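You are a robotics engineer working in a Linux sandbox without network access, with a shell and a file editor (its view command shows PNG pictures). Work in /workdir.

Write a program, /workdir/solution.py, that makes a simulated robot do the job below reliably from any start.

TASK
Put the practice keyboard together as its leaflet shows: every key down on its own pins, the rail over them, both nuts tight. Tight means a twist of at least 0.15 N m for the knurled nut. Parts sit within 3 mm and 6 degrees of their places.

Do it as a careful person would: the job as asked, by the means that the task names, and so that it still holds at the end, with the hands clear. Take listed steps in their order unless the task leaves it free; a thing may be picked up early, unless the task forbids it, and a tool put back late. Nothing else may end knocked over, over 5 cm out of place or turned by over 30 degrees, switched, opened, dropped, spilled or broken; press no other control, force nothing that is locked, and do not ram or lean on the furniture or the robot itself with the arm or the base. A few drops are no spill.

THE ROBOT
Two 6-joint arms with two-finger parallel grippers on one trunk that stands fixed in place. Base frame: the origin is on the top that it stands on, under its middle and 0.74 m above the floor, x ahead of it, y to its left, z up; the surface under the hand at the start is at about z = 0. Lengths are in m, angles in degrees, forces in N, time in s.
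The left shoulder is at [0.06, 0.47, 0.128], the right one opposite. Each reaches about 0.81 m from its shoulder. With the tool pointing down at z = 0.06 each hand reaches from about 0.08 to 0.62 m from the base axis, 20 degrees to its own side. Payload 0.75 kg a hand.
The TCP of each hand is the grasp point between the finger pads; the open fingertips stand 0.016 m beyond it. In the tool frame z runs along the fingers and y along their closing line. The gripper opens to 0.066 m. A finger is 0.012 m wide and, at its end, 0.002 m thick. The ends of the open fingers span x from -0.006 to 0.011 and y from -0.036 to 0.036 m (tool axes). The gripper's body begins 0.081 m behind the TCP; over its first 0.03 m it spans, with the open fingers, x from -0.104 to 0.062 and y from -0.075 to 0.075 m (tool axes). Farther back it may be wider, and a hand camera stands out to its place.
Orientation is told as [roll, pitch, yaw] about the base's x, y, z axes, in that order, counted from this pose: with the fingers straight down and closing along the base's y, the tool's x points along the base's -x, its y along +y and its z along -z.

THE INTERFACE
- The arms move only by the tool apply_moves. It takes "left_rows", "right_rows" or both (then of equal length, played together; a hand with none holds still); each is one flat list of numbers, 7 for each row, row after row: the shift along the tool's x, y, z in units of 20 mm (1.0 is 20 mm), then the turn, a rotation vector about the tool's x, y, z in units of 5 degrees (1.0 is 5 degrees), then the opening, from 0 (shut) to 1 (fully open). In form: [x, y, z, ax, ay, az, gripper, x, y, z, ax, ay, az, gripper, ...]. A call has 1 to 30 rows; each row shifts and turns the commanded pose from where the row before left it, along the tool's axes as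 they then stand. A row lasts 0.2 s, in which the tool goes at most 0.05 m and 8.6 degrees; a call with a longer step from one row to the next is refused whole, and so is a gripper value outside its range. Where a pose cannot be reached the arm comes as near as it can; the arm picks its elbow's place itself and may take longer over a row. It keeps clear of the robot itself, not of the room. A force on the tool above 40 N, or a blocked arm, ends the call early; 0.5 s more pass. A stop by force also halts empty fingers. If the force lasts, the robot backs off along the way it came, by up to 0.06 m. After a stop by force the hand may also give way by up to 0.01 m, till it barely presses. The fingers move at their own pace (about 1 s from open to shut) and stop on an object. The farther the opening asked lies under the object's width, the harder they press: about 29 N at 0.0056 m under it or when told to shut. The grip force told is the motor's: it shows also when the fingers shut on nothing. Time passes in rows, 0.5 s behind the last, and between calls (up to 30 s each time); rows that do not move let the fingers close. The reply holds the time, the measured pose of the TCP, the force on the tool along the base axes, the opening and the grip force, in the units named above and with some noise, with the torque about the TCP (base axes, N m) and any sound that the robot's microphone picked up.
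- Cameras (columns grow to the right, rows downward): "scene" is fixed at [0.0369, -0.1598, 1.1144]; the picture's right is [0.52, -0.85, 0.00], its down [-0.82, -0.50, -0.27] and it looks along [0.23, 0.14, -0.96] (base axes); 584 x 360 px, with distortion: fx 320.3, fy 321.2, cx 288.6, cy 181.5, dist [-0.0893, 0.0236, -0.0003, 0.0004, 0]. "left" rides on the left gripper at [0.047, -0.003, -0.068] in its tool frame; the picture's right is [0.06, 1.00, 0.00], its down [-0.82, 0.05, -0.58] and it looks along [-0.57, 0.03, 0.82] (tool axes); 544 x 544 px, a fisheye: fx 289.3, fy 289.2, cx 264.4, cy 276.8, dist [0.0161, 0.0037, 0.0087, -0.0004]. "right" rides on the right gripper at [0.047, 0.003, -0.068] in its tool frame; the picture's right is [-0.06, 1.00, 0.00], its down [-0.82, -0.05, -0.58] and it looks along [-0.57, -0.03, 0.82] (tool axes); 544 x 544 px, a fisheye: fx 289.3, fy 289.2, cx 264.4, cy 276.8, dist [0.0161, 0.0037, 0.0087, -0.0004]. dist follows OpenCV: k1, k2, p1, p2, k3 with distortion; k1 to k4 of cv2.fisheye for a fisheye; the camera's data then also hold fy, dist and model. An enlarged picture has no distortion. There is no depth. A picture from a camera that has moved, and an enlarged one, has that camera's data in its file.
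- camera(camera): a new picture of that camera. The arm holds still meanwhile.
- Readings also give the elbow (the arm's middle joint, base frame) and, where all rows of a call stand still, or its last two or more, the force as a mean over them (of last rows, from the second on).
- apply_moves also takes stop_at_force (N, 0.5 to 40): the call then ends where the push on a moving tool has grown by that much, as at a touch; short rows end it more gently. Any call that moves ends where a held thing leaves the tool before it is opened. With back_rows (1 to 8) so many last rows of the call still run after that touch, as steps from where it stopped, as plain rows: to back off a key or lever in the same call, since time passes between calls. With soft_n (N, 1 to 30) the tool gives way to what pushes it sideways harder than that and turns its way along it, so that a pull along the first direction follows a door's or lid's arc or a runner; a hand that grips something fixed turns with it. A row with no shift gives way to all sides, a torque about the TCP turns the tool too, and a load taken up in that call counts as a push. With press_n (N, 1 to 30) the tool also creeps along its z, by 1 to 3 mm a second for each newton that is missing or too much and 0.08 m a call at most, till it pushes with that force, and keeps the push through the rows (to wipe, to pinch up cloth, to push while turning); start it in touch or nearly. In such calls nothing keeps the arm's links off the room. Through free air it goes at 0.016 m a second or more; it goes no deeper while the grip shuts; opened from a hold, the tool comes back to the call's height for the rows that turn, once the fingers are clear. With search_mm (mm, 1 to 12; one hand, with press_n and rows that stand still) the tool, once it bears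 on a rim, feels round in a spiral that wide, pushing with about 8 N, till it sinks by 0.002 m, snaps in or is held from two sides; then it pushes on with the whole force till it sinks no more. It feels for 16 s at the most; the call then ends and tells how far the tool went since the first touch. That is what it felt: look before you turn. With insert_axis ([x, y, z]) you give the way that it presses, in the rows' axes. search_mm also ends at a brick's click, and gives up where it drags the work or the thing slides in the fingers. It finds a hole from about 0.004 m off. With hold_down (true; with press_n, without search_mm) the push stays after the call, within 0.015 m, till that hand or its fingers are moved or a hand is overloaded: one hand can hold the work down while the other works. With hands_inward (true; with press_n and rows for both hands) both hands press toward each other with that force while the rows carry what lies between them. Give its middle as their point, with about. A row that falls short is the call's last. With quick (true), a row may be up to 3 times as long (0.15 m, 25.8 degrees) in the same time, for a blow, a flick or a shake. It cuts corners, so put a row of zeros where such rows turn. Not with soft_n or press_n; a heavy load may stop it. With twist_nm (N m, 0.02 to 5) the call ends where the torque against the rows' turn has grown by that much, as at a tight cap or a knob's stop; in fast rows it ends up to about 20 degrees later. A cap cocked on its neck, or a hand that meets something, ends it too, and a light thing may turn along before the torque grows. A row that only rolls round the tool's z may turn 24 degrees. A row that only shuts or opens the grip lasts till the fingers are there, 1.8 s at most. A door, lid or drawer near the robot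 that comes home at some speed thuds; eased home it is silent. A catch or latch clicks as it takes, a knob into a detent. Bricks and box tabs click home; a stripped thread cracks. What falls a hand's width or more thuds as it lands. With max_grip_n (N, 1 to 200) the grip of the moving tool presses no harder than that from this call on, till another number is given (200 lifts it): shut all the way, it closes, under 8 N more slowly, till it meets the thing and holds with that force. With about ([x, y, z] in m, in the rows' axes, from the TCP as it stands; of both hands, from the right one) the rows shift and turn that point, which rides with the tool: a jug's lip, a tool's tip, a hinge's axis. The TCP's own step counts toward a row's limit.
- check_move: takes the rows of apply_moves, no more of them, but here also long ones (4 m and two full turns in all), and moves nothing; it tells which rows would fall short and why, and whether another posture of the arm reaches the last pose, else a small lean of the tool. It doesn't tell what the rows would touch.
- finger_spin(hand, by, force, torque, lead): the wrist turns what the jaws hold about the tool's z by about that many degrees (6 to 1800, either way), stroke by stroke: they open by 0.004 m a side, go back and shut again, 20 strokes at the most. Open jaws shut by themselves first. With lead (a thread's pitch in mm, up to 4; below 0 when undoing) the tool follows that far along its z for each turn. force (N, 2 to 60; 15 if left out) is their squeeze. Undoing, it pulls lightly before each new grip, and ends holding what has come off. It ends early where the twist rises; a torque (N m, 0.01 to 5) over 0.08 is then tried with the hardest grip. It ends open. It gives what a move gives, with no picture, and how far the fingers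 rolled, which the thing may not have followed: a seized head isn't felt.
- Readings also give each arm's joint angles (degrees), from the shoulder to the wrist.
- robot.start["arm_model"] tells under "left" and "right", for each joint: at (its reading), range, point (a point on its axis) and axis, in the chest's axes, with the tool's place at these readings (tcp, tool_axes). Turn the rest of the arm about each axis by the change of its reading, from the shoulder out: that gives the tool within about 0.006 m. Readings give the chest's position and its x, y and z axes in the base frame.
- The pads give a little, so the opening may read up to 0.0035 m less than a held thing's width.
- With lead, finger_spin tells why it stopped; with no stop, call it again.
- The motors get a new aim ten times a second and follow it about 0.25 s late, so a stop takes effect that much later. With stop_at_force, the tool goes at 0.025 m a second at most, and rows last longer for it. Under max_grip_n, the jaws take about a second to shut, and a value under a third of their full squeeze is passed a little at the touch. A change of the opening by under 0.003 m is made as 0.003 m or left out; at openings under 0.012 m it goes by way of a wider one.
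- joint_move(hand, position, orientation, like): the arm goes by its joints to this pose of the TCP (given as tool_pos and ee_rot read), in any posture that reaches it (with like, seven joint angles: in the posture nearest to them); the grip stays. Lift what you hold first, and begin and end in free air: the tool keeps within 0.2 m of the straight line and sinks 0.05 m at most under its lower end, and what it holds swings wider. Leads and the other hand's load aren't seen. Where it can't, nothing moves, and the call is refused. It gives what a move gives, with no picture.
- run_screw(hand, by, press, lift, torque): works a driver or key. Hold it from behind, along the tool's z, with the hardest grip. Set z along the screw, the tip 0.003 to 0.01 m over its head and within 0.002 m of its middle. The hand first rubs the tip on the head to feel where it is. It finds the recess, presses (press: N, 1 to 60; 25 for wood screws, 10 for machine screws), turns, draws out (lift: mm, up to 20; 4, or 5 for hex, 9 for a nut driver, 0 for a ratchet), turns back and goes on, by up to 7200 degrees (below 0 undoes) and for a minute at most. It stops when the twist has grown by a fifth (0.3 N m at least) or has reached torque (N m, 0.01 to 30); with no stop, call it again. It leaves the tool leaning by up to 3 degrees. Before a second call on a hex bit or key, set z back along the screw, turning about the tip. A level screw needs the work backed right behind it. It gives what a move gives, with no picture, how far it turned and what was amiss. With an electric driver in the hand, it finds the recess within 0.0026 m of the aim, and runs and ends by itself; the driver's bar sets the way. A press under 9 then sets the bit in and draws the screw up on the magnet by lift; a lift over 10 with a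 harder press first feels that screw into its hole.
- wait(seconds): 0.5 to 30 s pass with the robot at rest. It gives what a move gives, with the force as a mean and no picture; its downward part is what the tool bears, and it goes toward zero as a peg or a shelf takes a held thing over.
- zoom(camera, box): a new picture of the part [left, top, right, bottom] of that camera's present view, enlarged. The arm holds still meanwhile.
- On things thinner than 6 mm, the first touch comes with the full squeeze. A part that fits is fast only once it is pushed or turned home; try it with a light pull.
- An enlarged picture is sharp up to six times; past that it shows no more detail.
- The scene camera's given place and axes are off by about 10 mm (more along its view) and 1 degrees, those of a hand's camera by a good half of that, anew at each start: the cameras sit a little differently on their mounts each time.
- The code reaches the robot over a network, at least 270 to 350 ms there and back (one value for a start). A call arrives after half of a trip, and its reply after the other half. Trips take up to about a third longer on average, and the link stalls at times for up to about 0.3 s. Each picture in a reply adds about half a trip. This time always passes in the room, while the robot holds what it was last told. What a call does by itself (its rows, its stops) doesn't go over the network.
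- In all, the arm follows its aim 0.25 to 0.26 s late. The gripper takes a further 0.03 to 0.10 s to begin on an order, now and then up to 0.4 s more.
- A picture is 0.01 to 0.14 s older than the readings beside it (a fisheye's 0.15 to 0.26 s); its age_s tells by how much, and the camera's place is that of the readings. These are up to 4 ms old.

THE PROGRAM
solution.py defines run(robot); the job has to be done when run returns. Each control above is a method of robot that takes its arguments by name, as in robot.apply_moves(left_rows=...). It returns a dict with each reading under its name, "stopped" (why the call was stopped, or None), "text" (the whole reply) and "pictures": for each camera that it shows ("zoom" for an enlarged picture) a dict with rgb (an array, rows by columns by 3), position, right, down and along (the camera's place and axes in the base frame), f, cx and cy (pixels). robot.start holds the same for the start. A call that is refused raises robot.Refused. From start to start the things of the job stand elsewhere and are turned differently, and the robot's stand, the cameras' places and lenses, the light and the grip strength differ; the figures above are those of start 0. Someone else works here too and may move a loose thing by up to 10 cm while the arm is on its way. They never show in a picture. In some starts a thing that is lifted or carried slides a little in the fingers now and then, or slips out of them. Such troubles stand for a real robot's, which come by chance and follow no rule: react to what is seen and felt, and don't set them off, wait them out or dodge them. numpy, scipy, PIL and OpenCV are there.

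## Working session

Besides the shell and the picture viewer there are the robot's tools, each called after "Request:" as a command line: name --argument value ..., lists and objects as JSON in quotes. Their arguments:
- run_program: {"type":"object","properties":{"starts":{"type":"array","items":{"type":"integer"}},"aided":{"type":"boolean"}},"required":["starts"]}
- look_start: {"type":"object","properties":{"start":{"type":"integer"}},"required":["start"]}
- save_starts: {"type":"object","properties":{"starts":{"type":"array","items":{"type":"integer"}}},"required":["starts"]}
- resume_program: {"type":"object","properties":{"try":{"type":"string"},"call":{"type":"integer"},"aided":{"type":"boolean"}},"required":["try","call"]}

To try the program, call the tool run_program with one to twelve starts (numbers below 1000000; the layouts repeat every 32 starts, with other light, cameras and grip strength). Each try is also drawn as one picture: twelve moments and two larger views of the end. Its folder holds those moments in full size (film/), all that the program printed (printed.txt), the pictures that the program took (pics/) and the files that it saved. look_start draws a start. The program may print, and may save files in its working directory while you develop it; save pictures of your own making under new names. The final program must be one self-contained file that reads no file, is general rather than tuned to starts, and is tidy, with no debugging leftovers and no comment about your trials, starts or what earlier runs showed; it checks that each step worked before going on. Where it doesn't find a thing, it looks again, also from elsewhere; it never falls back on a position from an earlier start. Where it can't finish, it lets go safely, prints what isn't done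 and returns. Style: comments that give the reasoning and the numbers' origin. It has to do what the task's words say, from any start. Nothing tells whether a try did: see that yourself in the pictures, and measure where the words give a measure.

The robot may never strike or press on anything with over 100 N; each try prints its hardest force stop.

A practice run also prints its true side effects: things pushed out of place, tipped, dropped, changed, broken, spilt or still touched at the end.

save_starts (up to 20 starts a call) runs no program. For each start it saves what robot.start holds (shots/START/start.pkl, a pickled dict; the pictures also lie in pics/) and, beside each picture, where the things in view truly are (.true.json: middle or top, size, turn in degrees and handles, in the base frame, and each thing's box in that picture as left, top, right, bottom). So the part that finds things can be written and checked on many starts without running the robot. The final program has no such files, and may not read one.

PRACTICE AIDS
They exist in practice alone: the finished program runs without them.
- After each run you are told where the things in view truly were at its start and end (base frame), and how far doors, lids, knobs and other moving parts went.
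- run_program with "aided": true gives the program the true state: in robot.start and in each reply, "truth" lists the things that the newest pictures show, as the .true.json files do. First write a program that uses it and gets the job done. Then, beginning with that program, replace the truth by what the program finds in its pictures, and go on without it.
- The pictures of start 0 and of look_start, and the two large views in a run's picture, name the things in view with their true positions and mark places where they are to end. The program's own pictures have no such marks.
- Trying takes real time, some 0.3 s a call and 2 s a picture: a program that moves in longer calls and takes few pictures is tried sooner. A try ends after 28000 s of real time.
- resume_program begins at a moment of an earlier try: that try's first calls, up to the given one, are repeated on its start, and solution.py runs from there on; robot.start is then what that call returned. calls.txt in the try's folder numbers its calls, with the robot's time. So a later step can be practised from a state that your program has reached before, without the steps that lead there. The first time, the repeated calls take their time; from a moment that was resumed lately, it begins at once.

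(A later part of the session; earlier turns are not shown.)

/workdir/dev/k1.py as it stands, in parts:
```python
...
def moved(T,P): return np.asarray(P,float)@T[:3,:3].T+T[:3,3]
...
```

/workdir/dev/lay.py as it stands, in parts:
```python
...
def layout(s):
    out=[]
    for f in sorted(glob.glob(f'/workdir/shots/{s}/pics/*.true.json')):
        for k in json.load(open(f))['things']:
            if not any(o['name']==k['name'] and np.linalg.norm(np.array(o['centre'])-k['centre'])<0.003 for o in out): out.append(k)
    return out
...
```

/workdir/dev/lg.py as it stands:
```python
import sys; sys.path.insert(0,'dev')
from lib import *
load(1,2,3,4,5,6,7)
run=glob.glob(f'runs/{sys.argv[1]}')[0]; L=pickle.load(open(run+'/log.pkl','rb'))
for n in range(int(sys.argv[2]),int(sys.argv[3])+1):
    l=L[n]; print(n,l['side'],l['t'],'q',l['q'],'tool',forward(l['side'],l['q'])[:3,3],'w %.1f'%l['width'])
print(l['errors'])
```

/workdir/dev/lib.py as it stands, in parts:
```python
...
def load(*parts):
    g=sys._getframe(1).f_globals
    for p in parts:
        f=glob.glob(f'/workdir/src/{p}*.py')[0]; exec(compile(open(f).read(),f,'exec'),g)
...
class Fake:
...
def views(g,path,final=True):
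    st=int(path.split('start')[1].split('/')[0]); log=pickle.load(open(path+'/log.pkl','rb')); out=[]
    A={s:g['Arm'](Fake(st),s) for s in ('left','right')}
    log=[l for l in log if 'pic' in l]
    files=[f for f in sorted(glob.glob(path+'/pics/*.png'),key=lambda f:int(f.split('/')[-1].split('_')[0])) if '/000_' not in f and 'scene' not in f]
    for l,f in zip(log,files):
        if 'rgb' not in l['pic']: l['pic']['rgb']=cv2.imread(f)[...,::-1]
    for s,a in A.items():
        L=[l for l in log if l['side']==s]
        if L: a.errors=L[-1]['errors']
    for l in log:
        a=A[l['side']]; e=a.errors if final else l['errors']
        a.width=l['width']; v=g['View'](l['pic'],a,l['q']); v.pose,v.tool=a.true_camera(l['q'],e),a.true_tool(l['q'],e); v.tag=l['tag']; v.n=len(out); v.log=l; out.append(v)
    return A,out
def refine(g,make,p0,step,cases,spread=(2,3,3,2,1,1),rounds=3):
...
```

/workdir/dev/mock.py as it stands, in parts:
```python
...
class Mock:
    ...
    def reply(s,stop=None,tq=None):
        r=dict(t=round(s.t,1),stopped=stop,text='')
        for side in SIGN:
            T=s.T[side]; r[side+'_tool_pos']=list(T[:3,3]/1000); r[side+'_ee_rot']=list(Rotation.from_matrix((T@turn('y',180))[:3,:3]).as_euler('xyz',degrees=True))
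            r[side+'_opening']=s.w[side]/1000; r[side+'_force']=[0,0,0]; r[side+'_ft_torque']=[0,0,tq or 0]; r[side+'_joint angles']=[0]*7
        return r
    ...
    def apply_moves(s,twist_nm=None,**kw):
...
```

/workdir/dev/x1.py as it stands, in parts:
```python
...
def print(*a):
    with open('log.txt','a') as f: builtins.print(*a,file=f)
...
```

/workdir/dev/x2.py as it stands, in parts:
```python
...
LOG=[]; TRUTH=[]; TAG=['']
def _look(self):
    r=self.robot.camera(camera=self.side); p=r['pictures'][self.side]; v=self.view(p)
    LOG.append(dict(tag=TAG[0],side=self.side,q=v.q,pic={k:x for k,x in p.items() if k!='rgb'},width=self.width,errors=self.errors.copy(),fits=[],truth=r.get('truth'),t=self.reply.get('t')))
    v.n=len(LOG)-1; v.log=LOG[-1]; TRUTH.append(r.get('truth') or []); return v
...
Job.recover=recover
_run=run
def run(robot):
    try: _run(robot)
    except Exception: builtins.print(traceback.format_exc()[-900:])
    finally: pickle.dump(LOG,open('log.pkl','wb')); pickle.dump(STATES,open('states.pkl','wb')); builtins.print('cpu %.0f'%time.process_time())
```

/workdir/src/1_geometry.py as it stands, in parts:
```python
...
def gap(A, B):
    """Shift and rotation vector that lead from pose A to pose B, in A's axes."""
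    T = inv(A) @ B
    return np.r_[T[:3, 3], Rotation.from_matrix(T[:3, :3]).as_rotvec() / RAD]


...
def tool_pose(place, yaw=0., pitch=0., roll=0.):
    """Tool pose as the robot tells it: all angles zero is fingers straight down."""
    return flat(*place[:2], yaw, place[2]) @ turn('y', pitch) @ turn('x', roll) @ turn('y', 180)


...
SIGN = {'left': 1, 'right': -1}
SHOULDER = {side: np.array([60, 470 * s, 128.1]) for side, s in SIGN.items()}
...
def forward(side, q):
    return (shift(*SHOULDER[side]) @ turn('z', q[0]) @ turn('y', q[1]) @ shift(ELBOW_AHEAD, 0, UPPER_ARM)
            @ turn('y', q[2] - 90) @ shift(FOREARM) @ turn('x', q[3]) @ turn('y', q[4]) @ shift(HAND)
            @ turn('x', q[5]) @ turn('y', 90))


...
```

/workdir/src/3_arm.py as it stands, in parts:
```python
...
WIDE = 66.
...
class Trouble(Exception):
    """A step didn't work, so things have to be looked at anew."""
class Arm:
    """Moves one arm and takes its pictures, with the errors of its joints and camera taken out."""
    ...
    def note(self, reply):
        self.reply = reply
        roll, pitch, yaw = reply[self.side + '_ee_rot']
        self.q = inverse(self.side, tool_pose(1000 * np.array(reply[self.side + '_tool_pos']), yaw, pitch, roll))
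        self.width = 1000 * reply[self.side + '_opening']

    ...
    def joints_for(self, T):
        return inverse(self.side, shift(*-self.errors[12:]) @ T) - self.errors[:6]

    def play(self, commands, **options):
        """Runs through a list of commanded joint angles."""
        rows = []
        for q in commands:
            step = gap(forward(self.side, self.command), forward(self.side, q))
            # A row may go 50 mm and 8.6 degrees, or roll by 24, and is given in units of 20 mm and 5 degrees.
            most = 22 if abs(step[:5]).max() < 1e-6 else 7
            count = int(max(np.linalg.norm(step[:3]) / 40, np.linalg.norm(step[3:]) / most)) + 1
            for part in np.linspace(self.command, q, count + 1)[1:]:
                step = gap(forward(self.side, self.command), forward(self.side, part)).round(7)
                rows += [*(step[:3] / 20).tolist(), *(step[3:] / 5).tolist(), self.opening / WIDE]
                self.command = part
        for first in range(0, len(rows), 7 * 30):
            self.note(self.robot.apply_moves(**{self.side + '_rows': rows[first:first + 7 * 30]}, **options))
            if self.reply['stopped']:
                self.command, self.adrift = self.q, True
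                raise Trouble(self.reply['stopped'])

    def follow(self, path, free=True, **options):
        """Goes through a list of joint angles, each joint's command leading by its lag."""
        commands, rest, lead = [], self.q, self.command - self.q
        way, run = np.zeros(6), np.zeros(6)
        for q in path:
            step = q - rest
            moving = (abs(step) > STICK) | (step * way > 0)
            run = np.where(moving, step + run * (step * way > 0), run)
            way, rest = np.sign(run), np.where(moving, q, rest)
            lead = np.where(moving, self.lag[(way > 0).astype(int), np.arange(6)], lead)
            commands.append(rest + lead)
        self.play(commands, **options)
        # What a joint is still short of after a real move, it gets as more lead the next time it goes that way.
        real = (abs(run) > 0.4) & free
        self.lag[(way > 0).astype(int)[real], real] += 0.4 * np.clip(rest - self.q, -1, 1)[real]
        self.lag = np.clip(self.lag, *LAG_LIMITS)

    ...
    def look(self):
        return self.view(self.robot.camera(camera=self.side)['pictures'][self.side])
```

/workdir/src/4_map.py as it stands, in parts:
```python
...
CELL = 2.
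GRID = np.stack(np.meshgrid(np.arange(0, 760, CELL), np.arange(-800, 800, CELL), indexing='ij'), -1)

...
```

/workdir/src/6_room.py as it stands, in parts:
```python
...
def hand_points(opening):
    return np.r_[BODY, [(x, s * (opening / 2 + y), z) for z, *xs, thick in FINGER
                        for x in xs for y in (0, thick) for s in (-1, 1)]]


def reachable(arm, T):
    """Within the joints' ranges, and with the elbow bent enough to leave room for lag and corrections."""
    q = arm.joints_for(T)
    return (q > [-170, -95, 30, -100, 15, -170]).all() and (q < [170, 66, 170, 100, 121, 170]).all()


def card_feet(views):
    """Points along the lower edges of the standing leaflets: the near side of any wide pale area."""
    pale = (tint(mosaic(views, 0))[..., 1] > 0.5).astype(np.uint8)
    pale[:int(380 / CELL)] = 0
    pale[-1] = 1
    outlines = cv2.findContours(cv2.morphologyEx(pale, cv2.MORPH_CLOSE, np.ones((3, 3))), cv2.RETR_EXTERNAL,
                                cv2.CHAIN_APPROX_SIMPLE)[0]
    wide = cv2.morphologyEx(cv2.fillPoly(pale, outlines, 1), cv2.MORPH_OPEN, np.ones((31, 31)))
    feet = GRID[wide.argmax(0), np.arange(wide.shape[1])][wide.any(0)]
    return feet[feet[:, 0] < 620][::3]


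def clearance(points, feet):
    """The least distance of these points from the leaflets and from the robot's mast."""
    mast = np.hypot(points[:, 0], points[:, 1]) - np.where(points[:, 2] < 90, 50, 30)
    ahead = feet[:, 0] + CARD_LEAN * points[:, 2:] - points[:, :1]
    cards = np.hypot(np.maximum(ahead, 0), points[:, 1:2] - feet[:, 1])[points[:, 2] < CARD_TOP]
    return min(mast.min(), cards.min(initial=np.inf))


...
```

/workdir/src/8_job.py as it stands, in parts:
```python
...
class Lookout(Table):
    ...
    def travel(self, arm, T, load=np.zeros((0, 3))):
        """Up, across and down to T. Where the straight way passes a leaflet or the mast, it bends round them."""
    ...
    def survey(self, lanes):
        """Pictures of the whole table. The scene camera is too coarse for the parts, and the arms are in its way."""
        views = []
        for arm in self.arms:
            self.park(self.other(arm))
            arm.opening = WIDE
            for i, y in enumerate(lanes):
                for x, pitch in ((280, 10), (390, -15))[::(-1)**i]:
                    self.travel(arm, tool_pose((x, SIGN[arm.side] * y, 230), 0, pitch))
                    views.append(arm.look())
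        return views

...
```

```bash
cd /workdir; sed -n '/^rail/,$p' runs/019_start62/log.txt | cut -c1-150 | head -24; python3 dev/lg.py 019_start62 129 136; echo; sed -n '/^pink/,/^sharp/p' runs/019_start60/log.txt | grep -v "^  bed" | cut -c1-150 | head -60; grep -h "SEATED" runs/019_start42/log.txt | sed -n 8p;  grep -B12 "^pink: " runs/019_start61/log.txt | cut -c1-150; grep -B4 "^sharp: " runs/019_start61/log.txt | cut -c1-150
```

```text
rail left 0/90/20/24 (array([140.58,  -9.14]), -35) t 889.0
  sight 129 0.63 [ -0.33 -14.28  -1.3   -0.12  -0.    -0.3 ] 
  sight 130 0.47 [ 0.2  -0.1   0.64 -0.11  0.01  0.06] 
  down -2.7 -1.0 3.6
  width 0.0 22
rail: the fingers closed to 0 mm
  found rail 1.36 0.93 [595.17  69.23  -2.34] 104 0 err 7
rail left 60/-90/-40/-24 (array([  92.04, -215.69]), -27) t 988.6
  sight 134 0.49 [ 0.54  0.43 -1.1   0.36 -0.01 -0.01] 
  sight 135 0.79 [ 0.52 -0.14 -0.42 -0.31 -0.12  0.37] 
  down 7.1 1.2 5.9
rail: the hand did not get to it
  review rail 0.79 [-0.88 -0.47 -0.7   0.16 -0.19 -0.36]
rail left 60/-90/-40/-24 (array([129.92,  59.37]), -109) t 1054.3
  sight 139 0.49 [ 0.48  0.88  0.95  0.22  0.31 -0.03] 
  sight 140 0.64 [ 0.98 -0.85  0.12 -0.17 -0.25  0.24] 
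  down 5.9 3.2 5.0
rail: the hand did not get to it
  review rail 0.91 [-1.65 -0.06 -0.63  0.14 -0.3  -0.25]
rail left 60/-90/-40/-24 (array([129.92,  59.37]), -109) t 1113.2
  sight 144 0.47 [0.76 0.97 0.54 0.05 0.56 0.03] 
  sight 145 0.75 [ 0.29 -0.39 -0.2  -0.34 -0.18  0.28] 
  down 5.8 2.8 6.0
rail: the hand did not get to it
129 left 947.8 q [-33.28  46.78  41.26  -4.78  61.66 135.56] tool [603.65  95.6  128.55] w 65.7
130 left 950.8 q [-35.19  45.82  59.94  -4.33  43.79 134.34] tool [582.51  88.83  41.25] w 35.7
131 left 973.5 q [-29.94  47.46  30.44 -12.65  86.71 -29.6 ] tool [563.84 129.37 162.15] w 66.0
132 left 982.3 q [ -61.5    22.03   65.26   31.18   76.77 -166.32] tool [397.02  60.25 234.11] w 66.0
133 left 988.6 q [-17.54  -3.01 117.24 -59.32  33.78 -68.62] tool [455.94 244.74 187.9 ] w 66.0
134 left 1004.7 q [-49.81  27.28  82.12  34.86  35.25 -80.75] tool [494.82  57.38 124.44] w 66.0
135 left 1007.7 q [-46.65  36.96  83.5   45.78  24.99 -91.59] tool [524.59  65.9   37.5 ] w 36.0
136 left 1024.4 q [ -29.35   38.08   52.8   -16.64   68.91 -133.88] tool [557.68 128.91 143.32] w 65.7
[-0.33  0.39 -0.06  2.49 -0.55  1.06  3.98 -1.65  1.76  0.62 -0.28 -0.18  0.   -1.24  0.8 ]

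pink left -18/90/20/0 goal t 513.6
  sight 81 0.81 [-0.75 -0.91 -1.03 -0.05 -0.01 -0.04] 0.67
  sight 82 0.84 [ 0.34 -0.   -0.19 -0.03 -0.01  0.  ] 0.51
  down 0.2 0.1 0.0
  width 21.6 22.4
  held 83 0.91 1 [-0.48  0.21  0.5  -0.07 -0.08  0.01]
  held 84 0.91 1 [ 0.01 -0.03 -0.01  0.02 -0.03 -0.01]
  held 85 0.92 1 [-0.04 -0.04  0.08 -0.02  0.    0.02]
  settled [-2.66  0.04 24.54] ([0.402, -0.024, 0.058], 2, -7.0)
  held 86 0.71 3 [-0.29  3.59  4.69 13.78 -0.14  0.88]
  off [-2.67 -1.12 21.31 12.93 -0.29  0.89] [1.5, -1.6, 8.5] ([0.402, -0.028, 0.055], 14, -6.0)
  RETRY
  held 87 0.81 3 [-0.05  0.43  2.    1.41 -0.04  0.03]
  settled [-0.08  0.3  28.58] ([0.404, -0.024, 0.062], 1, -7.0)
  held 88 0.80 3 [ 0.01  0.    0.01 -0.02 -0.03 -0.03]
  off [-0.28 -0.65 17.61 -0.63 -0.6   0.08] [-0.5, 0.6, 5.3] ([0.404, -0.026, 0.051], 2, -7.0)
  RETRY
  held 89 0.81 3 [ 0.03  0.01 -0.01 -0.01 -0.04 -0.02]
  settled [ 1.39  0.52 29.12] ([0.406, -0.025, 0.062], 1, -8.0)
  held 90 0.81 3 [-0.02  0.16  0.2   0.41 -0.02 -0.03]
  off [ 0.36 -1.36 16.81  0.04 -0.32 -0.61] [0.2, 3.5, 13.4] ([0.405, -0.027, 0.05], 1, -8.0)
  RETRY
  held 91 0.76 3 [ 0.06 -0.03 -0.04  0.02 -0.03 -0.01]
  settled [-0.12 -0.15 27.1 ] ([0.404, -0.025, 0.06], 0, -8.0)
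  held 92 0.80 3 [-0.    0.    0.01  0.   -0.02 -0.03]
  off [-0.28 -1.35 17.37 -0.71 -0.43 -0.18] [-4.5, 6.8, 8.7] ([0.404, -0.027, 0.051], 1, -8.0)
  RETRY
pink: it does not go on
  held 93 0.96 1 [ 0.12  0.02 -0.14 -0.19 -0.07 -0.06]
  review pink 0.86 [ 0.27  0.09 -0.72 -0.51  0.95 -0.01]
  review sharp 0.71 [ 1.07  0.73 -0.36 -0.74 -0.66  0.15]
  review rail 0.58 [ 1.31 -0.72  0.1  -0.19  0.38 -0.11]
pink left -18/90/20/0 goal t 777.4
  sight 97 0.90 [-0.11  0.48 -0.43  0.26 -0.95 -0.02] 0.70
  sight 98 1.00 [-0.08 -0.03 -0.16 -0.07 -0.02  0.01] 0.85
  down -0.3 0.1 1.3
  width 21.6 22.4
  held 99 0.99 1 [-0.41 -0.58  1.04 -0.34 -0.09 -0.25]
  held 100 0.94 1 [ 0.    0.06  0.08 -0.1  -0.03  0.02]
  held 101 0.95 1 [-0.04 -0.07 -0.    0.02 -0.02  0.01]
  settled [-2.52 -1.76 26.31] ([0.402, -0.026, 0.06], 0, -8.0)
  held 102 0.89 3 [-0.13  2.87  5.07 11.56 -0.02  0.4 ]
  off [-1.24 -2.63 23.19 10.59 -0.41  0.34] [2.3, -4.4, 8.7] ([0.403, -0.029, 0.055], 10, -7.0)
  RETRY
  held 103 0.85 1 [-0.03  0.18  0.39  0.82 -0.03  0.07]
  settled [-0.41 -0.22 27.92] ([0.404, -0.025, 0.061], 1, -8.0)
  held 104 0.83 3 [-0.01  0.04  0.08  0.18 -0.01  0.  ]
  off [-0.17 -0.88 17.78 -0.37 -0.46  0.15] [0.4, -0.4, 1.2] ([0.404, -0.026, 0.051], 1, -7.0)
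  RETRY
  held 105 0.84 3 [ 0.02 -0.03 -0.02  0.01 -0.01 -0.  ]
  settled [ 0.39 -0.89 32.11] ([0.405, -0.026, 0.065], 1, -8.0)
  held 106 0.83 3 [-0.    0.12  0.15  0.38  0.   -0.  ]
  off [-0.09 -1.35 16.99 -0.19 -0.36  0.17] [-0.1, 0.5, 2.6] ([0.404, -0.026, 0.05], 1, -7.0)
  RETRY
  held 107 0.85 1 [0.01 0.   0.03 0.14 0.01 0.  ]
  settled [-0.8   0.09 28.06] ([0.404, -0.025, 0.061], 0, -8.0)
  held 108 0.83 3 [-0.03  0.34  0.4   1.09  0.01 -0.  ]
  off [ 0.37 -1.   15.71  0.58 -0.21  0.28] [-0.5, 0.8, 5.8] ([0.405, -0.026, 0.049], 0, -7.0)
  RETRY
pink: it does not go on
  SEATED 87 0.99 [ 0.89 -1.26  2.96 -1.88 -0.02  1.16] ([0.189, -0.037, 0.036], 2, -176.0)
  width 21.5 22.4
  held 93 0.98 1 [-0.1   0.69  0.45  0.33 -0.09 -0.14]
  held 94 0.80 3 [-0.16 -0.04  0.08 -0.12 -0.02  0.01]
  bed 94 ['0.75'] [ 0.22  0.57 -1.14 -0.33  0.42 -0.21]
  held 95 0.79 3 [ 0.    0.03  0.13 -0.12 -0.01  0.03]
  bed 95 ['0.73'] [-0.37 -0.14 -1.01 -0.34  0.52  0.22]
  settled [-0.23 -0.4  28.56] ([0.247, 0.041, 0.062], 0, 90.0)
  held 96 0.90 1 [ 0.   -0.    0.11 -0.06  0.01 -0.  ]
  bed 96 ['0.75'] [-0.3  -0.04 -0.85 -0.37  0.58  0.03]
  off [ 0.16  0.06 10.68  0.15  0.15  0.44] [1.4, -0.7, 2.6] ([0.246, 0.041, 0.044], 1, 90.0)
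  bed 97 ['0.66'] [ 0.02 -0.   -0.67 -0.48  0.53  0.01]
  SEATED 97 0.99 [ 0.88  0.15  3.01 -1.72  0.04  1.52] ([0.245, 0.042, 0.036], 2, 91.0)
pink: it does not seem to sit right
sharp right -20/90/10/0 goal t 948.5
  sight 115 0.94 [ 0.59 -2.19 -0.1  -0.34  0.03 -0.73] 
  sight 116 0.94 [ 0.15  0.04 -0.26 -0.09 -0.39 -0.06] 
  down -1.2 1.4 4.6
sharp: the hand did not get to it
```

```bash
cd /workdir; python3 - <<'E'
import sys,re; sys.path.insert(0,'dev')
from lib import *
L=pickle.load(open('runs/019_start38/log.pkl','rb'))
for n in (101,102,103,104,125,127,131,132,133,139):
    print(n,[k for k in L[n]['truth'] or [] if 'pink' in k['name']])
print(set(k['name'] for l in L for k in l['truth'] or []))
def col(pat):
    out=[]
    for f in sorted(glob.glob('runs/019_*/log.txt')):
        kind=None
        for line in open(f):
            m=re.match(r'(\w+) (left|right) ',line)
            if m: kind=m.group(1)
            if line.startswith('  '+pat): out.append((f[14:16],kind,[float(x) for x in re.findall(r'-?\d+\.?\d*',line.split('(')[0])]))
    return out
S=col('SEATED')
for fam in (['red','orange','yellow','teal','blue','purple'],['green'],['pink'],['sharp'],['rail'],['nut']):
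    A=np.array([s[2][1:8] for s in S if s[1] in fam]); print(fam[0],len(A)); print(np.percentile(A,[0,5,50,95,100],axis=0))
S=col('sight')
for fam in (['red','orange','yellow','teal','blue','purple','green','pink'],['sharp'],['rail'],['nut']):
    A=np.array([s[2][1] for s in S if s[1] in fam]); print('sight',fam[0],len(A),np.sort(A)[:22],np.median(A))
A=np.array([s[2][:3] for s in col('down')]); print('down',len(A),np.percentile(A,[0,1,5,50,95,99,100],axis=0))
A=np.array([s[2][:3] for s in col('settled')]); print('settled',len(A),np.percentile(abs(A),[50,90,95,99,100],axis=0))
E
grep -c RETRY runs/019_*/log.txt | tr '\n' ' '
```

```text
101 [{'name': 'pink dot key', 'centre': [0.273, 0.105, 0.028], 'size': [0.022, 0.211, 0.018], 'yaw': 89.0, 'tilt': 84, 'foot_top_z': [0.0, 0.055]}]
102 [{'name': 'pink dot key', 'centre': [0.273, 0.105, 0.028], 'size': [0.022, 0.211, 0.018], 'yaw': 89.0, 'tilt': 84, 'foot_top_z': [0.0, 0.055]}]
103 [{'name': 'pink dot key', 'centre': [0.273, 0.105, 0.028], 'size': [0.022, 0.211, 0.018], 'yaw': 89.0, 'tilt': 84, 'foot_top_z': [0.0, 0.055]}]
104 [{'name': 'pink dot key', 'centre': [0.273, 0.105, 0.028], 'size': [0.022, 0.211, 0.018], 'yaw': 89.0, 'tilt': 84, 'foot_top_z': [0.0, 0.055]}]
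125 [{'name': 'pink dot key', 'centre': [0.271, 0.105, 0.027], 'size': [0.022, 0.211, 0.018], 'yaw': 88.0, 'tilt': 84, 'foot_top_z': [0.0, 0.054]}]
127 [{'name': 'pink dot key', 'centre': [0.271, -0.002, 0.144], 'size': [0.022, 0.211, 0.018], 'yaw': -90.0, 'tilt': 135, 'foot_top_z': [0.129, 0.158]}]
131 [{'name': 'pink dot key', 'centre': [0.283, 0.013, 0.038], 'size': [0.022, 0.211, 0.018], 'yaw': -88.0, 'tilt': 180, 'foot_top_z': [0.028, 0.047]}]
132 [{'name': 'pink dot key', 'centre': [0.285, 0.011, 0.009], 'size': [0.022, 0.211, 0.018], 'yaw': -89.0, 'tilt': 179, 'foot_top_z': [-0.002, 0.02]}]
133 [{'name': 'pink dot key', 'centre': [0.285, 0.011, 0.009], 'size': [0.022, 0.211, 0.018], 'yaw': -89.0, 'tilt': 179, 'foot_top_z': [-0.002, 0.02]}]
139 [{'name': 'pink dot key', 'centre': [0.272, -0.001, 0.131], 'size': [0.022, 0.211, 0.018], 'yaw': -90.0, 'tilt': 135, 'foot_top_z': [0.117, 0.146]}]
{'green dot key', 'red dot key', 'knurled nut', 'key bed', 'sharp key', 'teal dot key', 'blue dot key', 'purple dot key', 'yellow dot key', 'pink dot key', 'orange dot key', 'key stop rail'}
red 63
[[ 0.89 -2.83 -1.52 -2.4  -0.81 -0.65 -0.38]
 [ 0.9  -1.14 -0.94 -2.06 -0.64 -0.18 -0.15]
 [ 0.99 -0.13 -0.08 -1.56 -0.43  0.01  0.09]
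 [ 1.    0.47  0.89 -1.   -0.01  0.64  0.4 ]
 [ 1.    0.66  1.34 -0.79  0.15  1.24  0.6 ]]
green 10
[[ 0.89 -0.71 -0.97 -1.68 -0.43 -0.02 -0.3 ]
 [ 0.89 -0.63 -0.74 -1.65 -0.42 -0.02 -0.22]
 [ 0.96 -0.33  0.14 -1.28 -0.29  0.06  0.25]
 [ 0.99 -0.06  0.8  -0.64 -0.06  0.66  0.49]
 [ 1.    0.03  0.86 -0.61 -0.06  1.07  0.5 ]]
pink 9
[[ 0.93 -0.35 -1.26 -1.18 -1.88 -0.02 -0.41]
 [ 0.93 -0.27 -1.13 -0.9  -1.82 -0.02 -0.36]
 [ 0.96  0.1   0.04 -0.05  0.08  0.02  0.21]
 [ 1.    0.89  0.44  2.99  0.3   0.08  1.38]
 [ 1.    0.89  0.55  3.01  0.38  0.09  1.52]]
sharp 45
[[ 0.4  -0.74 -1.09 -2.97 -1.5  -1.4  -1.34]
 [ 0.42 -0.57 -0.85 -2.71 -1.15 -1.14 -0.9 ]
 [ 0.6  -0.03  0.17 -0.21 -0.11 -0.06 -0.14]
 [ 0.75  0.92  1.03  1.43  0.88  1.    0.95]
 [ 0.8   1.02  1.32  2.12  0.99  1.48  1.17]]
rail 8
[[ 0.67 -1.49 -0.45 -0.61 -0.16 -0.14 -0.18]
 [ 0.67 -1.25 -0.36 -0.45 -0.04 -0.13 -0.16]
 [ 0.83  0.53 -0.03  1.1   0.47  0.04 -0.1 ]
 [ 0.95  0.8   0.08  1.66  0.81  0.13  0.06]
 [ 0.97  0.86  0.12  1.76  0.88  0.16  0.1 ]]
nut 15
[[ 0.65 -1.19 -0.53  5.8  -1.9  -0.66 -0.48]
 [ 0.71 -1.14 -0.49  6.01 -1.47 -0.6  -0.38]
 [ 0.89 -0.14 -0.19  6.82  0.24 -0.13  0.04]
 [ 0.99  0.65  0.77  8.53  1.77  0.14  0.44]
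 [ 1.    0.99  0.89  8.53  2.51  0.28  0.5 ]]
sight red 227 [0.   0.07 0.23 0.34 0.36 0.37 0.42 0.45 0.45 0.46 0.47 0.56 0.66 0.66 0.67 0.71 0.77 0.78 0.79 0.81 0.81 0.81] 0.99
sight sharp 104 [0.59 0.59 0.6  0.62 0.64 0.65 0.68 0.68 0.68 0.7  0.7  0.7  0.7  0.7  0.71 0.71 0.71 0.71 0.72 0.72 0.72 0.72] 0.79
sight rail 38 [0.41 0.42 0.43 0.43 0.45 0.47 0.47 0.49 0.49 0.53 0.58 0.63 0.64 0.75 0.75 0.76 0.76 0.77 0.77 0.79 0.87 0.89] 0.78
sight nut 58 [0.29 0.32 0.32 0.39 0.41 0.45 0.51 0.55 0.55 0.57 0.57 0.61 0.69 0.69 0.72 0.73 0.8  0.8  0.82 0.84 0.91 0.93] 0.97
down 204 [[-2.7  -3.1  -2.8 ]
 [-2.59 -1.79 -2.7 ]
 [-1.2  -1.2  -1.17]
 [ 0.1   0.1   0.2 ]
 [ 1.88  2.1   4.6 ]
 [ 6.88  3.19 10.2 ]
 [ 7.2   4.4  11.  ]]
settled 183 [[ 0.4   0.39 27.65]
 [ 1.13  1.1  29.29]
 [ 1.54  1.55 29.99]
 [ 2.58  2.32 32.72]
 [ 2.85  3.08 35.28]]
runs/019_start32/log.txt:4 runs/019_start33/log.txt:4 runs/019_start34/log.txt:3 runs/019_start36/log.txt:1 runs/019_start38/log.txt:0 runs/019_start42/log.txt:5 runs/019_start43/log.txt:2 runs/019_start50/log.txt:2 runs/019_start55/log.txt:0 runs/019_start60/log.txt:10 runs/019_start61/log.txt:2 runs/019_start62/log.txt:0 
```

```bash
cd /workdir; for s in 32 34 36 42 43 61; do echo "== $s"; awk '/ (left|right) .* t /{k=$1" "$2" "$3} /settled/{st=$0} /  off /{o=$0} /RETRY/{print k, "|", substr(st,10,24), "|", substr(o,6,62)}' runs/019_start$s/log.txt; done; grep -h "SEATED.*\[-2\.\|SEATED.*\[-1\.[2-9]" runs/019_*/log.txt | cut -c1-120; grep -h "rub" runs/019_*/log.txt | awk '{print $2}' | sort | uniq -c | tr '\n' ' '; for s in 32 36 42 43 60 61; do echo "== $s"; grep -h "^tighten\|twist \|TWIST\|left the tool" runs/019_start$s/log.txt | cut -c1-110; done
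```

```text
== 32
teal left -18/90/-10/0 |  [ 0.77 -3.08 22.82] ([0 |  [-0.19 -0.03  9.55  4.77  0.47  0.21] [0.5, -2.0, 1.9] ([0.30
teal left -18/90/-10/0 |  [-2.56  2.27 22.96] ([0 |  [-1.    3.18 23.55 11.41 -0.35  0.02] [-0.1, 3.0, 14.0] ([0.3
pink right -18/90/0/0 |  [-0.76  0.1  29.04] ([0 |  [-2.21  0.91 24.2   8.21  0.76 -0.24] [-4.0, -3.0, 20.1] ([0.
sharp right -20/90/0/0 |  [ 0.86  0.61 25.77] ([0 |  [-1.31  2.85 24.98 11.71  0.74 -0.76] [-2.4, -0.6, 17.4] ([0.
== 34
purple right -18/90/0/0 |  [ 1.13  1.07 27.78] ([0 |  [-0.15 -0.63 12.68  5.05 -0.1   0.12] [0.1, -0.3, 2.3] ([0.32
sharp right -20/90/0/0 |  [ 0.16 -0.37 27.74] ([0 |  [-0.14 -1.84  9.49 -5.3  -0.01  0.22] [-0.9, 1.2, 2.7] ([0.34
sharp right -20/90/0/0 |  [-0.18  0.49 28.66] ([0 |  [ 0.16 -3.5  11.18 -5.12 -0.    0.17] [0.1, 1.4, 2.5] ([0.347
== 36
nut right 0/120/-20/0 |  [-0.09  0.78 17.73] ([0 |  [ 0.86 -1.76 10.71  0.74 -0.01  0.15] [-6.5, -7.3, -3.5] ([0.
== 42
teal left -18/90/0/0 |  [ 1.37 -0.32 24.69] ([0 |  [ 0.33  0.97 12.53  4.64 -0.01  0.46] [1.5, -1.2, 3.6] ([0.26
sharp right -20/90/0/0 |  [-0.38  0.5  24.97] ([0 |  [-1.05 -2.53 10.71 -6.14  0.32 -0.53] [0.0, 1.5, 2.8] ([0.318
sharp left -20/90/0/0 |  [-0.77 -0.13 27.25] ([0 |  [-0.36 19.86 33.69 35.46  0.23 -0.42] [-1.8, 9.4, 12.9] ([0.2
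nut right 0/-120/0/0 |  [-0.26  0.16 19.72] ([0 |  [-0.7   0.73 10.93  0.63 -0.05 -0.6 ] [12.6, 12.9, 0.2] ([0.5
nut right 0/-120/0/0 |  [-0.12  0.74 18.15] ([0 |  [-1.13  0.43 10.7  -7.42  4.32 -0.31] [11.1, 11.8, -0.5] ([0.
== 43
nut right 0/0/0/0 |  [ 0.55  0.46 21.33] ([0 |  [  1.43   0.26  11.54   0.06 -31.83  -0.07] [-2.3, -1.3, 11.7
nut right 0/90/-20/0 |  [ 0.51 -0.12 17.63] ([0 |  [-1.13  0.14 11.22 12.36 -0.17  0.25] [-10.5, -5.3, -0.6] ([0
== 61
red right -18/90/0/0 |  [ 0.25  0.58 27.59] ([0 |  [ 1.43 -0.34 21.25  9.68 -0.5   0.34] [0.6, -1.2, 16.8] ([0.2
teal left -18/90/0/0 |  [-0.2  -1.13 29.01] ([0 |  [ 0.41  0.09 15.38  2.62  0.21 -0.09] [0.8, -2.0, 1.9] ([0.24
  SEATED 40 0.99 [-2.59  0.35 -1.67 -0.51 -0.09 -0.02] ([0.321, 0.056, 0.033], 0, -98.0)
  SEATED 143 0.71 [-1.49 -0.03  1.26  0.19 -0.14  0.1 ] ([0.336, -0.029, 0.055], 0, -98.0)
  SEATED 40 0.98 [-1.33  0.4  -1.94 -0.41 -0.18  0.07] ([0.32, 0.062, 0.033], 0, -92.0)
  SEATED 36 0.94 [-2.83  0.07 -1.93 -0.62 -0.06 -0.38] ([0.337, -0.142, 0.033], 0, -89.0)
     27 0      14 1       4 2       3 3       2 4       1 5       1 6 == 32
tighten left 46 -1.0 t 1175.2
   twist [0.   0.19 0.45 0.42]
tighten right 45 -1.0 t 1552.1
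   twist [ 0.    0.01  0.02  0.    0.03  0.01  0.06 -0.01  0.04 -0.03  0.08  0.03  0.02]
   twist [ 0.   -0.   -0.02 -0.01  0.04  0.    0.04  0.01  0.06 -0.02  0.05 -0.    0.06]
   twist [ 0.    0.04  0.05  0.04  0.03  0.04  0.02  0.04  0.04  0.01 -0.01  0.04  0.02]
   twist [0.   0.07 0.06 0.03 0.04 0.03 0.01 0.04 0.05 0.02 0.04 0.04 0.05]
   twist [ 0.   -0.02 -0.    0.04  0.02  0.07  0.05  0.03  0.06  0.04  0.06  0.02  0.08]
   twist [ 0.    0.08 -0.07  0.04  0.06  0.02  0.08  0.18  0.2   0.23  0.25  0.27  0.25]
== 36
tighten left 45 -1.0 t 1029.9
   twist [ 0.   -0.03  0.   -0.02 -0.01  0.02  0.04  0.01  0.    0.02 -0.   -0.01  0.04]
   twist [ 0.    0.17  0.1   0.03 -0.06 -0.02  0.02  0.07  0.07  0.22  0.26  0.37  0.32]
tighten right 46 -1.0 t 1433.2
   twist [ 0.    0.16  0.18  0.15  0.13 -0.03 -0.01  0.05  0.06  0.19  0.17  0.32  0.33]
== 42
tighten right 45 -1.0 t 1227.5
   twist [ 0.   -0.08 -0.09  0.04  0.16  0.23  0.26  0.29  0.36  0.41]
tighten right 46 -1.0 t 1564.9
   twist [ 0.    0.05  0.03  0.07  0.07 -0.02  0.06  0.07  0.02  0.04  0.06  0.03  0.07]
   twist [0.   0.25 0.38 0.36]
== 43
tighten right 45 -1.0 t 1158.7
   twist [ 0.    0.04  0.01 -0.   -0.1   0.07  0.25  0.32  0.37]
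tighten right 46 -1.0 t 1447.7
   twist [ 0.    0.01  0.07  0.07  0.02  0.01  0.07 -0.01  0.    0.08 -0.01  0.03 -0.03]
   twist [ 0.   -0.    0.01  0.04  0.05  0.03  0.07  0.04  0.02  0.06  0.01  0.06  0.05]
   twist [ 0.    0.14  0.12  0.11  0.11  0.05 -0.12 -0.06  0.04  0.12  0.2   0.26  0.38]
== 60
tighten left 46 -1.0 t 1432.6
   twist [0.   0.12 0.19 0.27 0.26 0.41 0.44]
tighten right 14 -0.984807753012208 t 1765.3
   stroke 2290.5 q6 48 stopped in row 26 (right hand): the held thing left the tool; the commanded pose is now
   twist [0.   0.31 0.23 0.27 0.23 0.24 0.27 0.01 0.02]
== 61
tighten right 45 -1.0 t 1316.6
   twist [ 0.   -0.04  0.08  0.08  0.15  0.25  0.31  0.32]
tighten right 46 -1.0 t 1608.7
   stroke 1795.7 q6 -11 stopped in row 23 (right hand): the held thing left the tool; the commanded pose is no
   twist [0.   0.45 0.55]
```

```bash
cd /workdir; cp -r src dev/src_019; python3 - <<'E'
p='src/3_arm.py'; s=open(p).read()
old=s[s.index("    def play(self"):s.index("    def follow(self")]
new='''    def rows(self, start, end):
        """(row, joint angles after it) for the way between two commands, halved until each step is allowed."""
        step = gap(forward(self.side, start), forward(self.side, end)).round(7)
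        # A row may go 50 mm and 8.6 degrees, or roll by 24, and is given in units of 20 mm and 5 degrees.
        most = 22 if abs(step[:5]).max() < 1e-6 else 8
        if np.linalg.norm(step[:3]) < 45 and np.linalg.norm(step[3:]) < most:
            return [([*(step[:3] / 20).tolist(), *(step[3:] / 5).tolist(), self.opening / WIDE], end)]
        return self.rows(start, (start + end) / 2) + self.rows((start + end) / 2, end)

    def play(self, commands, **options):
        """Runs through a list of commanded joint angles."""
        steps = [step for start, end in zip([self.command, *commands], commands) for step in self.rows(start, end)]
        for first in range(0, len(steps), 30):
            rows, ends = zip(*steps[first:first + 30])
            self.note(self.robot.apply_moves(**{self.side + '_rows': sum(rows, [])}, **options))
            self.command = ends[-1]
            # Soft joints trail by 3 degrees at most. Beyond that, the robot has kept the arm from going there.
            if self.reply['stopped'] or abs(self.q - self.command).max() > 6:
                self.command, self.adrift = self.q, True
                raise Trouble(self.reply['stopped'] or 'the arm did not follow')

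'''
s=s.replace(old,new); open(p,'w').write(s)
p='src/4_map.py'; s=open(p).read()
s=s.replace("np.arange(0, 760, CELL)","np.arange(-100, 760, CELL)"); open(p,'w').write(s)
p='src/6_room.py'; s=open(p).read()
s=s.replace("pale[:int(380 / CELL)] = 0","pale[GRID[..., 0] < 380] = 0")
s=s.replace('''    q = arm.joints_for(T)
    return (q > [-170, -95, 30, -100, 15, -170]).all() and (q < [170, 66, 170, 100, 121, 170]).all()
''','''    q = arm.joints_for(T)
    return (q > [-125, -50, 30, -80, 15, -170]).all() and (q < [125, 66, 150, 80, 121, 170]).all()
''')
s=s.replace('''    """The least distance of these points from the leaflets and from the robot's mast."""
    mast = np.hypot(points[:, 0], points[:, 1]) - np.where(points[:, 2] < 90, 50, 30)
''','''    """The least distance of these points from the leaflets, the robot's mast and the feet of its arms."""
    mast = np.hypot(points[:, 0], points[:, 1]) - np.where(points[:, 2] < 90, 50, 30)
    stands = np.hypot(points[:, 0] - SHOULDER['left'][0], abs(points[:, 1]) - SHOULDER['left'][1]) - 90
''').replace("return min(mast.min(), cards","return min(mast.min(), stands.min(), cards")
s=s.replace("and T[2, 3] > 140 \\\n","and T[2, 3] > 140 and T[0, 3] > 100 \\\n")
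open(p,'w').write(s)
p='src/8_job.py'; s=open(p).read()
s=s.replace("for x, pitch in ((280, 10), (390, -15))[::(-1)**i]:\n                    self.travel(arm, tool_pose((x, SIGN[arm.side] * y, 230), 0, pitch))\n                    views.append(arm.look())",
"for x, pitch in ((200, 30), (290, 10), (390, -15))[::(-1)**i]:\n                    T = tool_pose((x, SIGN[arm.side] * y, 230), 0, pitch)\n                    if reachable(arm, T) and clearance(moved(T, hand_points(WIDE)), self.feet) > 20:\n                        self.travel(arm, T)\n                        views.append(arm.look())")
open(p,'w').write(s)
p='dev/x2.py'; s=open(p).read()
s=s.replace("t=self.reply.get('t')))","t=self.reply.get('t'),jpg=cv2.imencode('.jpg',np.ascontiguousarray(p['rgb'])[...,::-1],[cv2.IMWRITE_JPEG_QUALITY,95,cv2.IMWRITE_JPEG_SAMPLING_FACTOR,cv2.IMWRITE_JPEG_SAMPLING_FACTOR_444])[1]))")
s=s.replace("_run=run\n","""CALLS=[]
_play=Arm.play
def play(self,commands,**o):
    c0=self.command.copy(); ok=False
    try: _play(self,commands,**o); ok=True
    finally:
        r=self.reply; CALLS.append((self.side,len(LOG),r['t'],np.array([c0,*commands],np.float32),self.q.copy(),self.lag.copy(),r[self.side+'_force'],r[self.side+'_ft_torque'],self.width,self.opening))
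        if not ok and 'torque grew' not in r['text']: print('    TEXT',r['text'][:400].replace('\\n',' | '),self.q-commands[-1])
Arm.play=play
_run=run
""").replace("pickle.dump(LOG,open('log.pkl','wb'));","pickle.dump(LOG[:150],open('log.pkl','wb')); pickle.dump(LOG[150:],open('log2.pkl','wb')); pickle.dump(CALLS,open('calls.pkl','wb'));")
open(p,'w').write(s)
p='dev/lib.py'; s=open(p).read()
s=s.replace("log=pickle.load(open(path+'/log.pkl','rb')); out=[]","log=sum((pickle.load(open(f,'rb')) for f in sorted(glob.glob(path+'/log*.pkl'))),[]); out=[]")
s=s.replace("    for s,a in A.items():\n        L=[l","    for l in log:\n        if 'rgb' not in l['pic']: l['pic']['rgb']=cv2.imdecode(l['jpg'],1)[...,::-1]\n    for s,a in A.items():\n        L=[l")
open(p,'w').write(s)
E
python3 - <<'E'
import sys; sys.path.insert(0,'/workdir/dev')
from lib import *
load(1,2,3,4,5,6,7)
a=Arm(Fake(0),'left')
for y in (560,330,100,660,445,215,0):
    for x,p in ((200,30),(200,20),(230,30),(290,10),(390,-15)):
        T=tool_pose((x,y,230),0,p); print(y,x,p,reachable(a,T),a.joints_for(T).round(),'%.0f'%clearance(moved(T,hand_points(66)),np.zeros((0,2))))
from lay import layout
P=np.array([k['centre'][:2] for n in range(32) for k in layout(n) if 'key' in k['name'] or 'nut' in k['name']])
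print(P[np.argsort(P[:,0])[:12]].tolist())
D=[(round(k['centre'][1]-[b for b in layout(n) if 'bed' in b['name']][0]['centre'][1],3)) for n in range(32) for k in layout(n) if 'key' in k['name'] or 'nut' in k['name']]
print(sorted(D)[:5],sorted(D)[-8:])
E
```

```text
560 200 30 True [ 21. -19. 115.  11. 113.  22.] 47
560 200 20 True [ 23. -25. 116.   8. 107.  24.] 35
560 230 30 True [ 18. -14. 110.  10. 113.  20.] 74
560 290 10 True [ 19. -15. 106.   3.  98.  19.] 103
560 390 -15 True [ 18. -13. 105.  -5.  74.  19.] 148
330 200 30 True [-30. -15. 111. -16. 110. -32.] 72
330 200 20 True [-34. -20. 113. -11. 104. -35.] 66
330 230 30 True [-27. -10. 106. -14. 111. -29.] 97
330 290 10 True [-28. -11. 103.  -5.  97. -28.] 126
330 390 -15 True [-27.  -9. 101.   7.  75. -28.] 164
100 200 30 True [-57.  16.  73. -26. 106. -61.] 166
100 200 20 True [-61.  13.  75. -18. 102. -63.] 152
100 230 30 True [-54.  20.  68. -25. 109. -59.] 193
100 290 10 True [-54.  20.  63.  -8. 103. -56.] 223
100 390 -15 True [-53.  21.  61.  12.  88. -52.] 269
660 200 30 True [ 38. -10. 106.  19. 107.  40.] 103
660 200 20 True [ 42. -15. 108.  14. 102.  43.] 92
660 230 30 True [ 35.  -5. 101.  18. 109.  37.] 126
660 290 10 True [36. -6. 98.  6. 97. 36.] 156
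660 390 -15 True [34. -4. 96. -9. 76. 36.] 187
445 200 30 True [ -6. -22. 117.  -3. 115.  -7.] 29
445 200 20 True [ -7. -28. 119.  -2. 109.  -7.] 14
445 230 30 True [ -5. -16. 112.  -3. 114.  -6.] 59
445 290 10 True [ -5. -18. 109.  -1.  99.  -5.] 90
445 390 -15 True [ -5. -15. 107.   1.  73.  -5.] 143
215 200 30 True [-47.  -2.  97. -22. 105. -49.] 147
215 200 20 True [-51.  -6.  99. -16. 100. -52.] 139
215 230 30 True [-43.   2.  92. -21. 107. -46.] 168
215 290 10 True [-44.   2.  88.  -7.  97. -44.] 192
215 390 -15 True [-42.   3.  87.  10.  79. -44.] 227
0 200 30 True [-63.  40.  33. -30. 118. -75.] 149
0 200 20 True [-66.  36.  37. -20. 113. -73.] 134
0 230 30 False [-60.  52.  11. -33. 128. -78.] 179
0 290 10 False [-61.  50.  11. -10. 123. -66.] 210
0 390 -15 False [-59.  50.  11.  14. 110. -54.] 263
[[0.101, 0.268], [0.146, 0.248], [0.148, 0.296], [0.185, 0.325], [0.197, 0.086], [0.201, 0.099], [0.203, 0.205], [0.205, 0.182], [0.211, -0.283], [0.212, -0.344], [0.214, 0.185], [0.214, 0.337]]
[-0.504, -0.493, -0.487, -0.486, -0.485] [0.474, 0.482, 0.483, 0.483, 0.485, 0.49, 0.505, 0.514]
```

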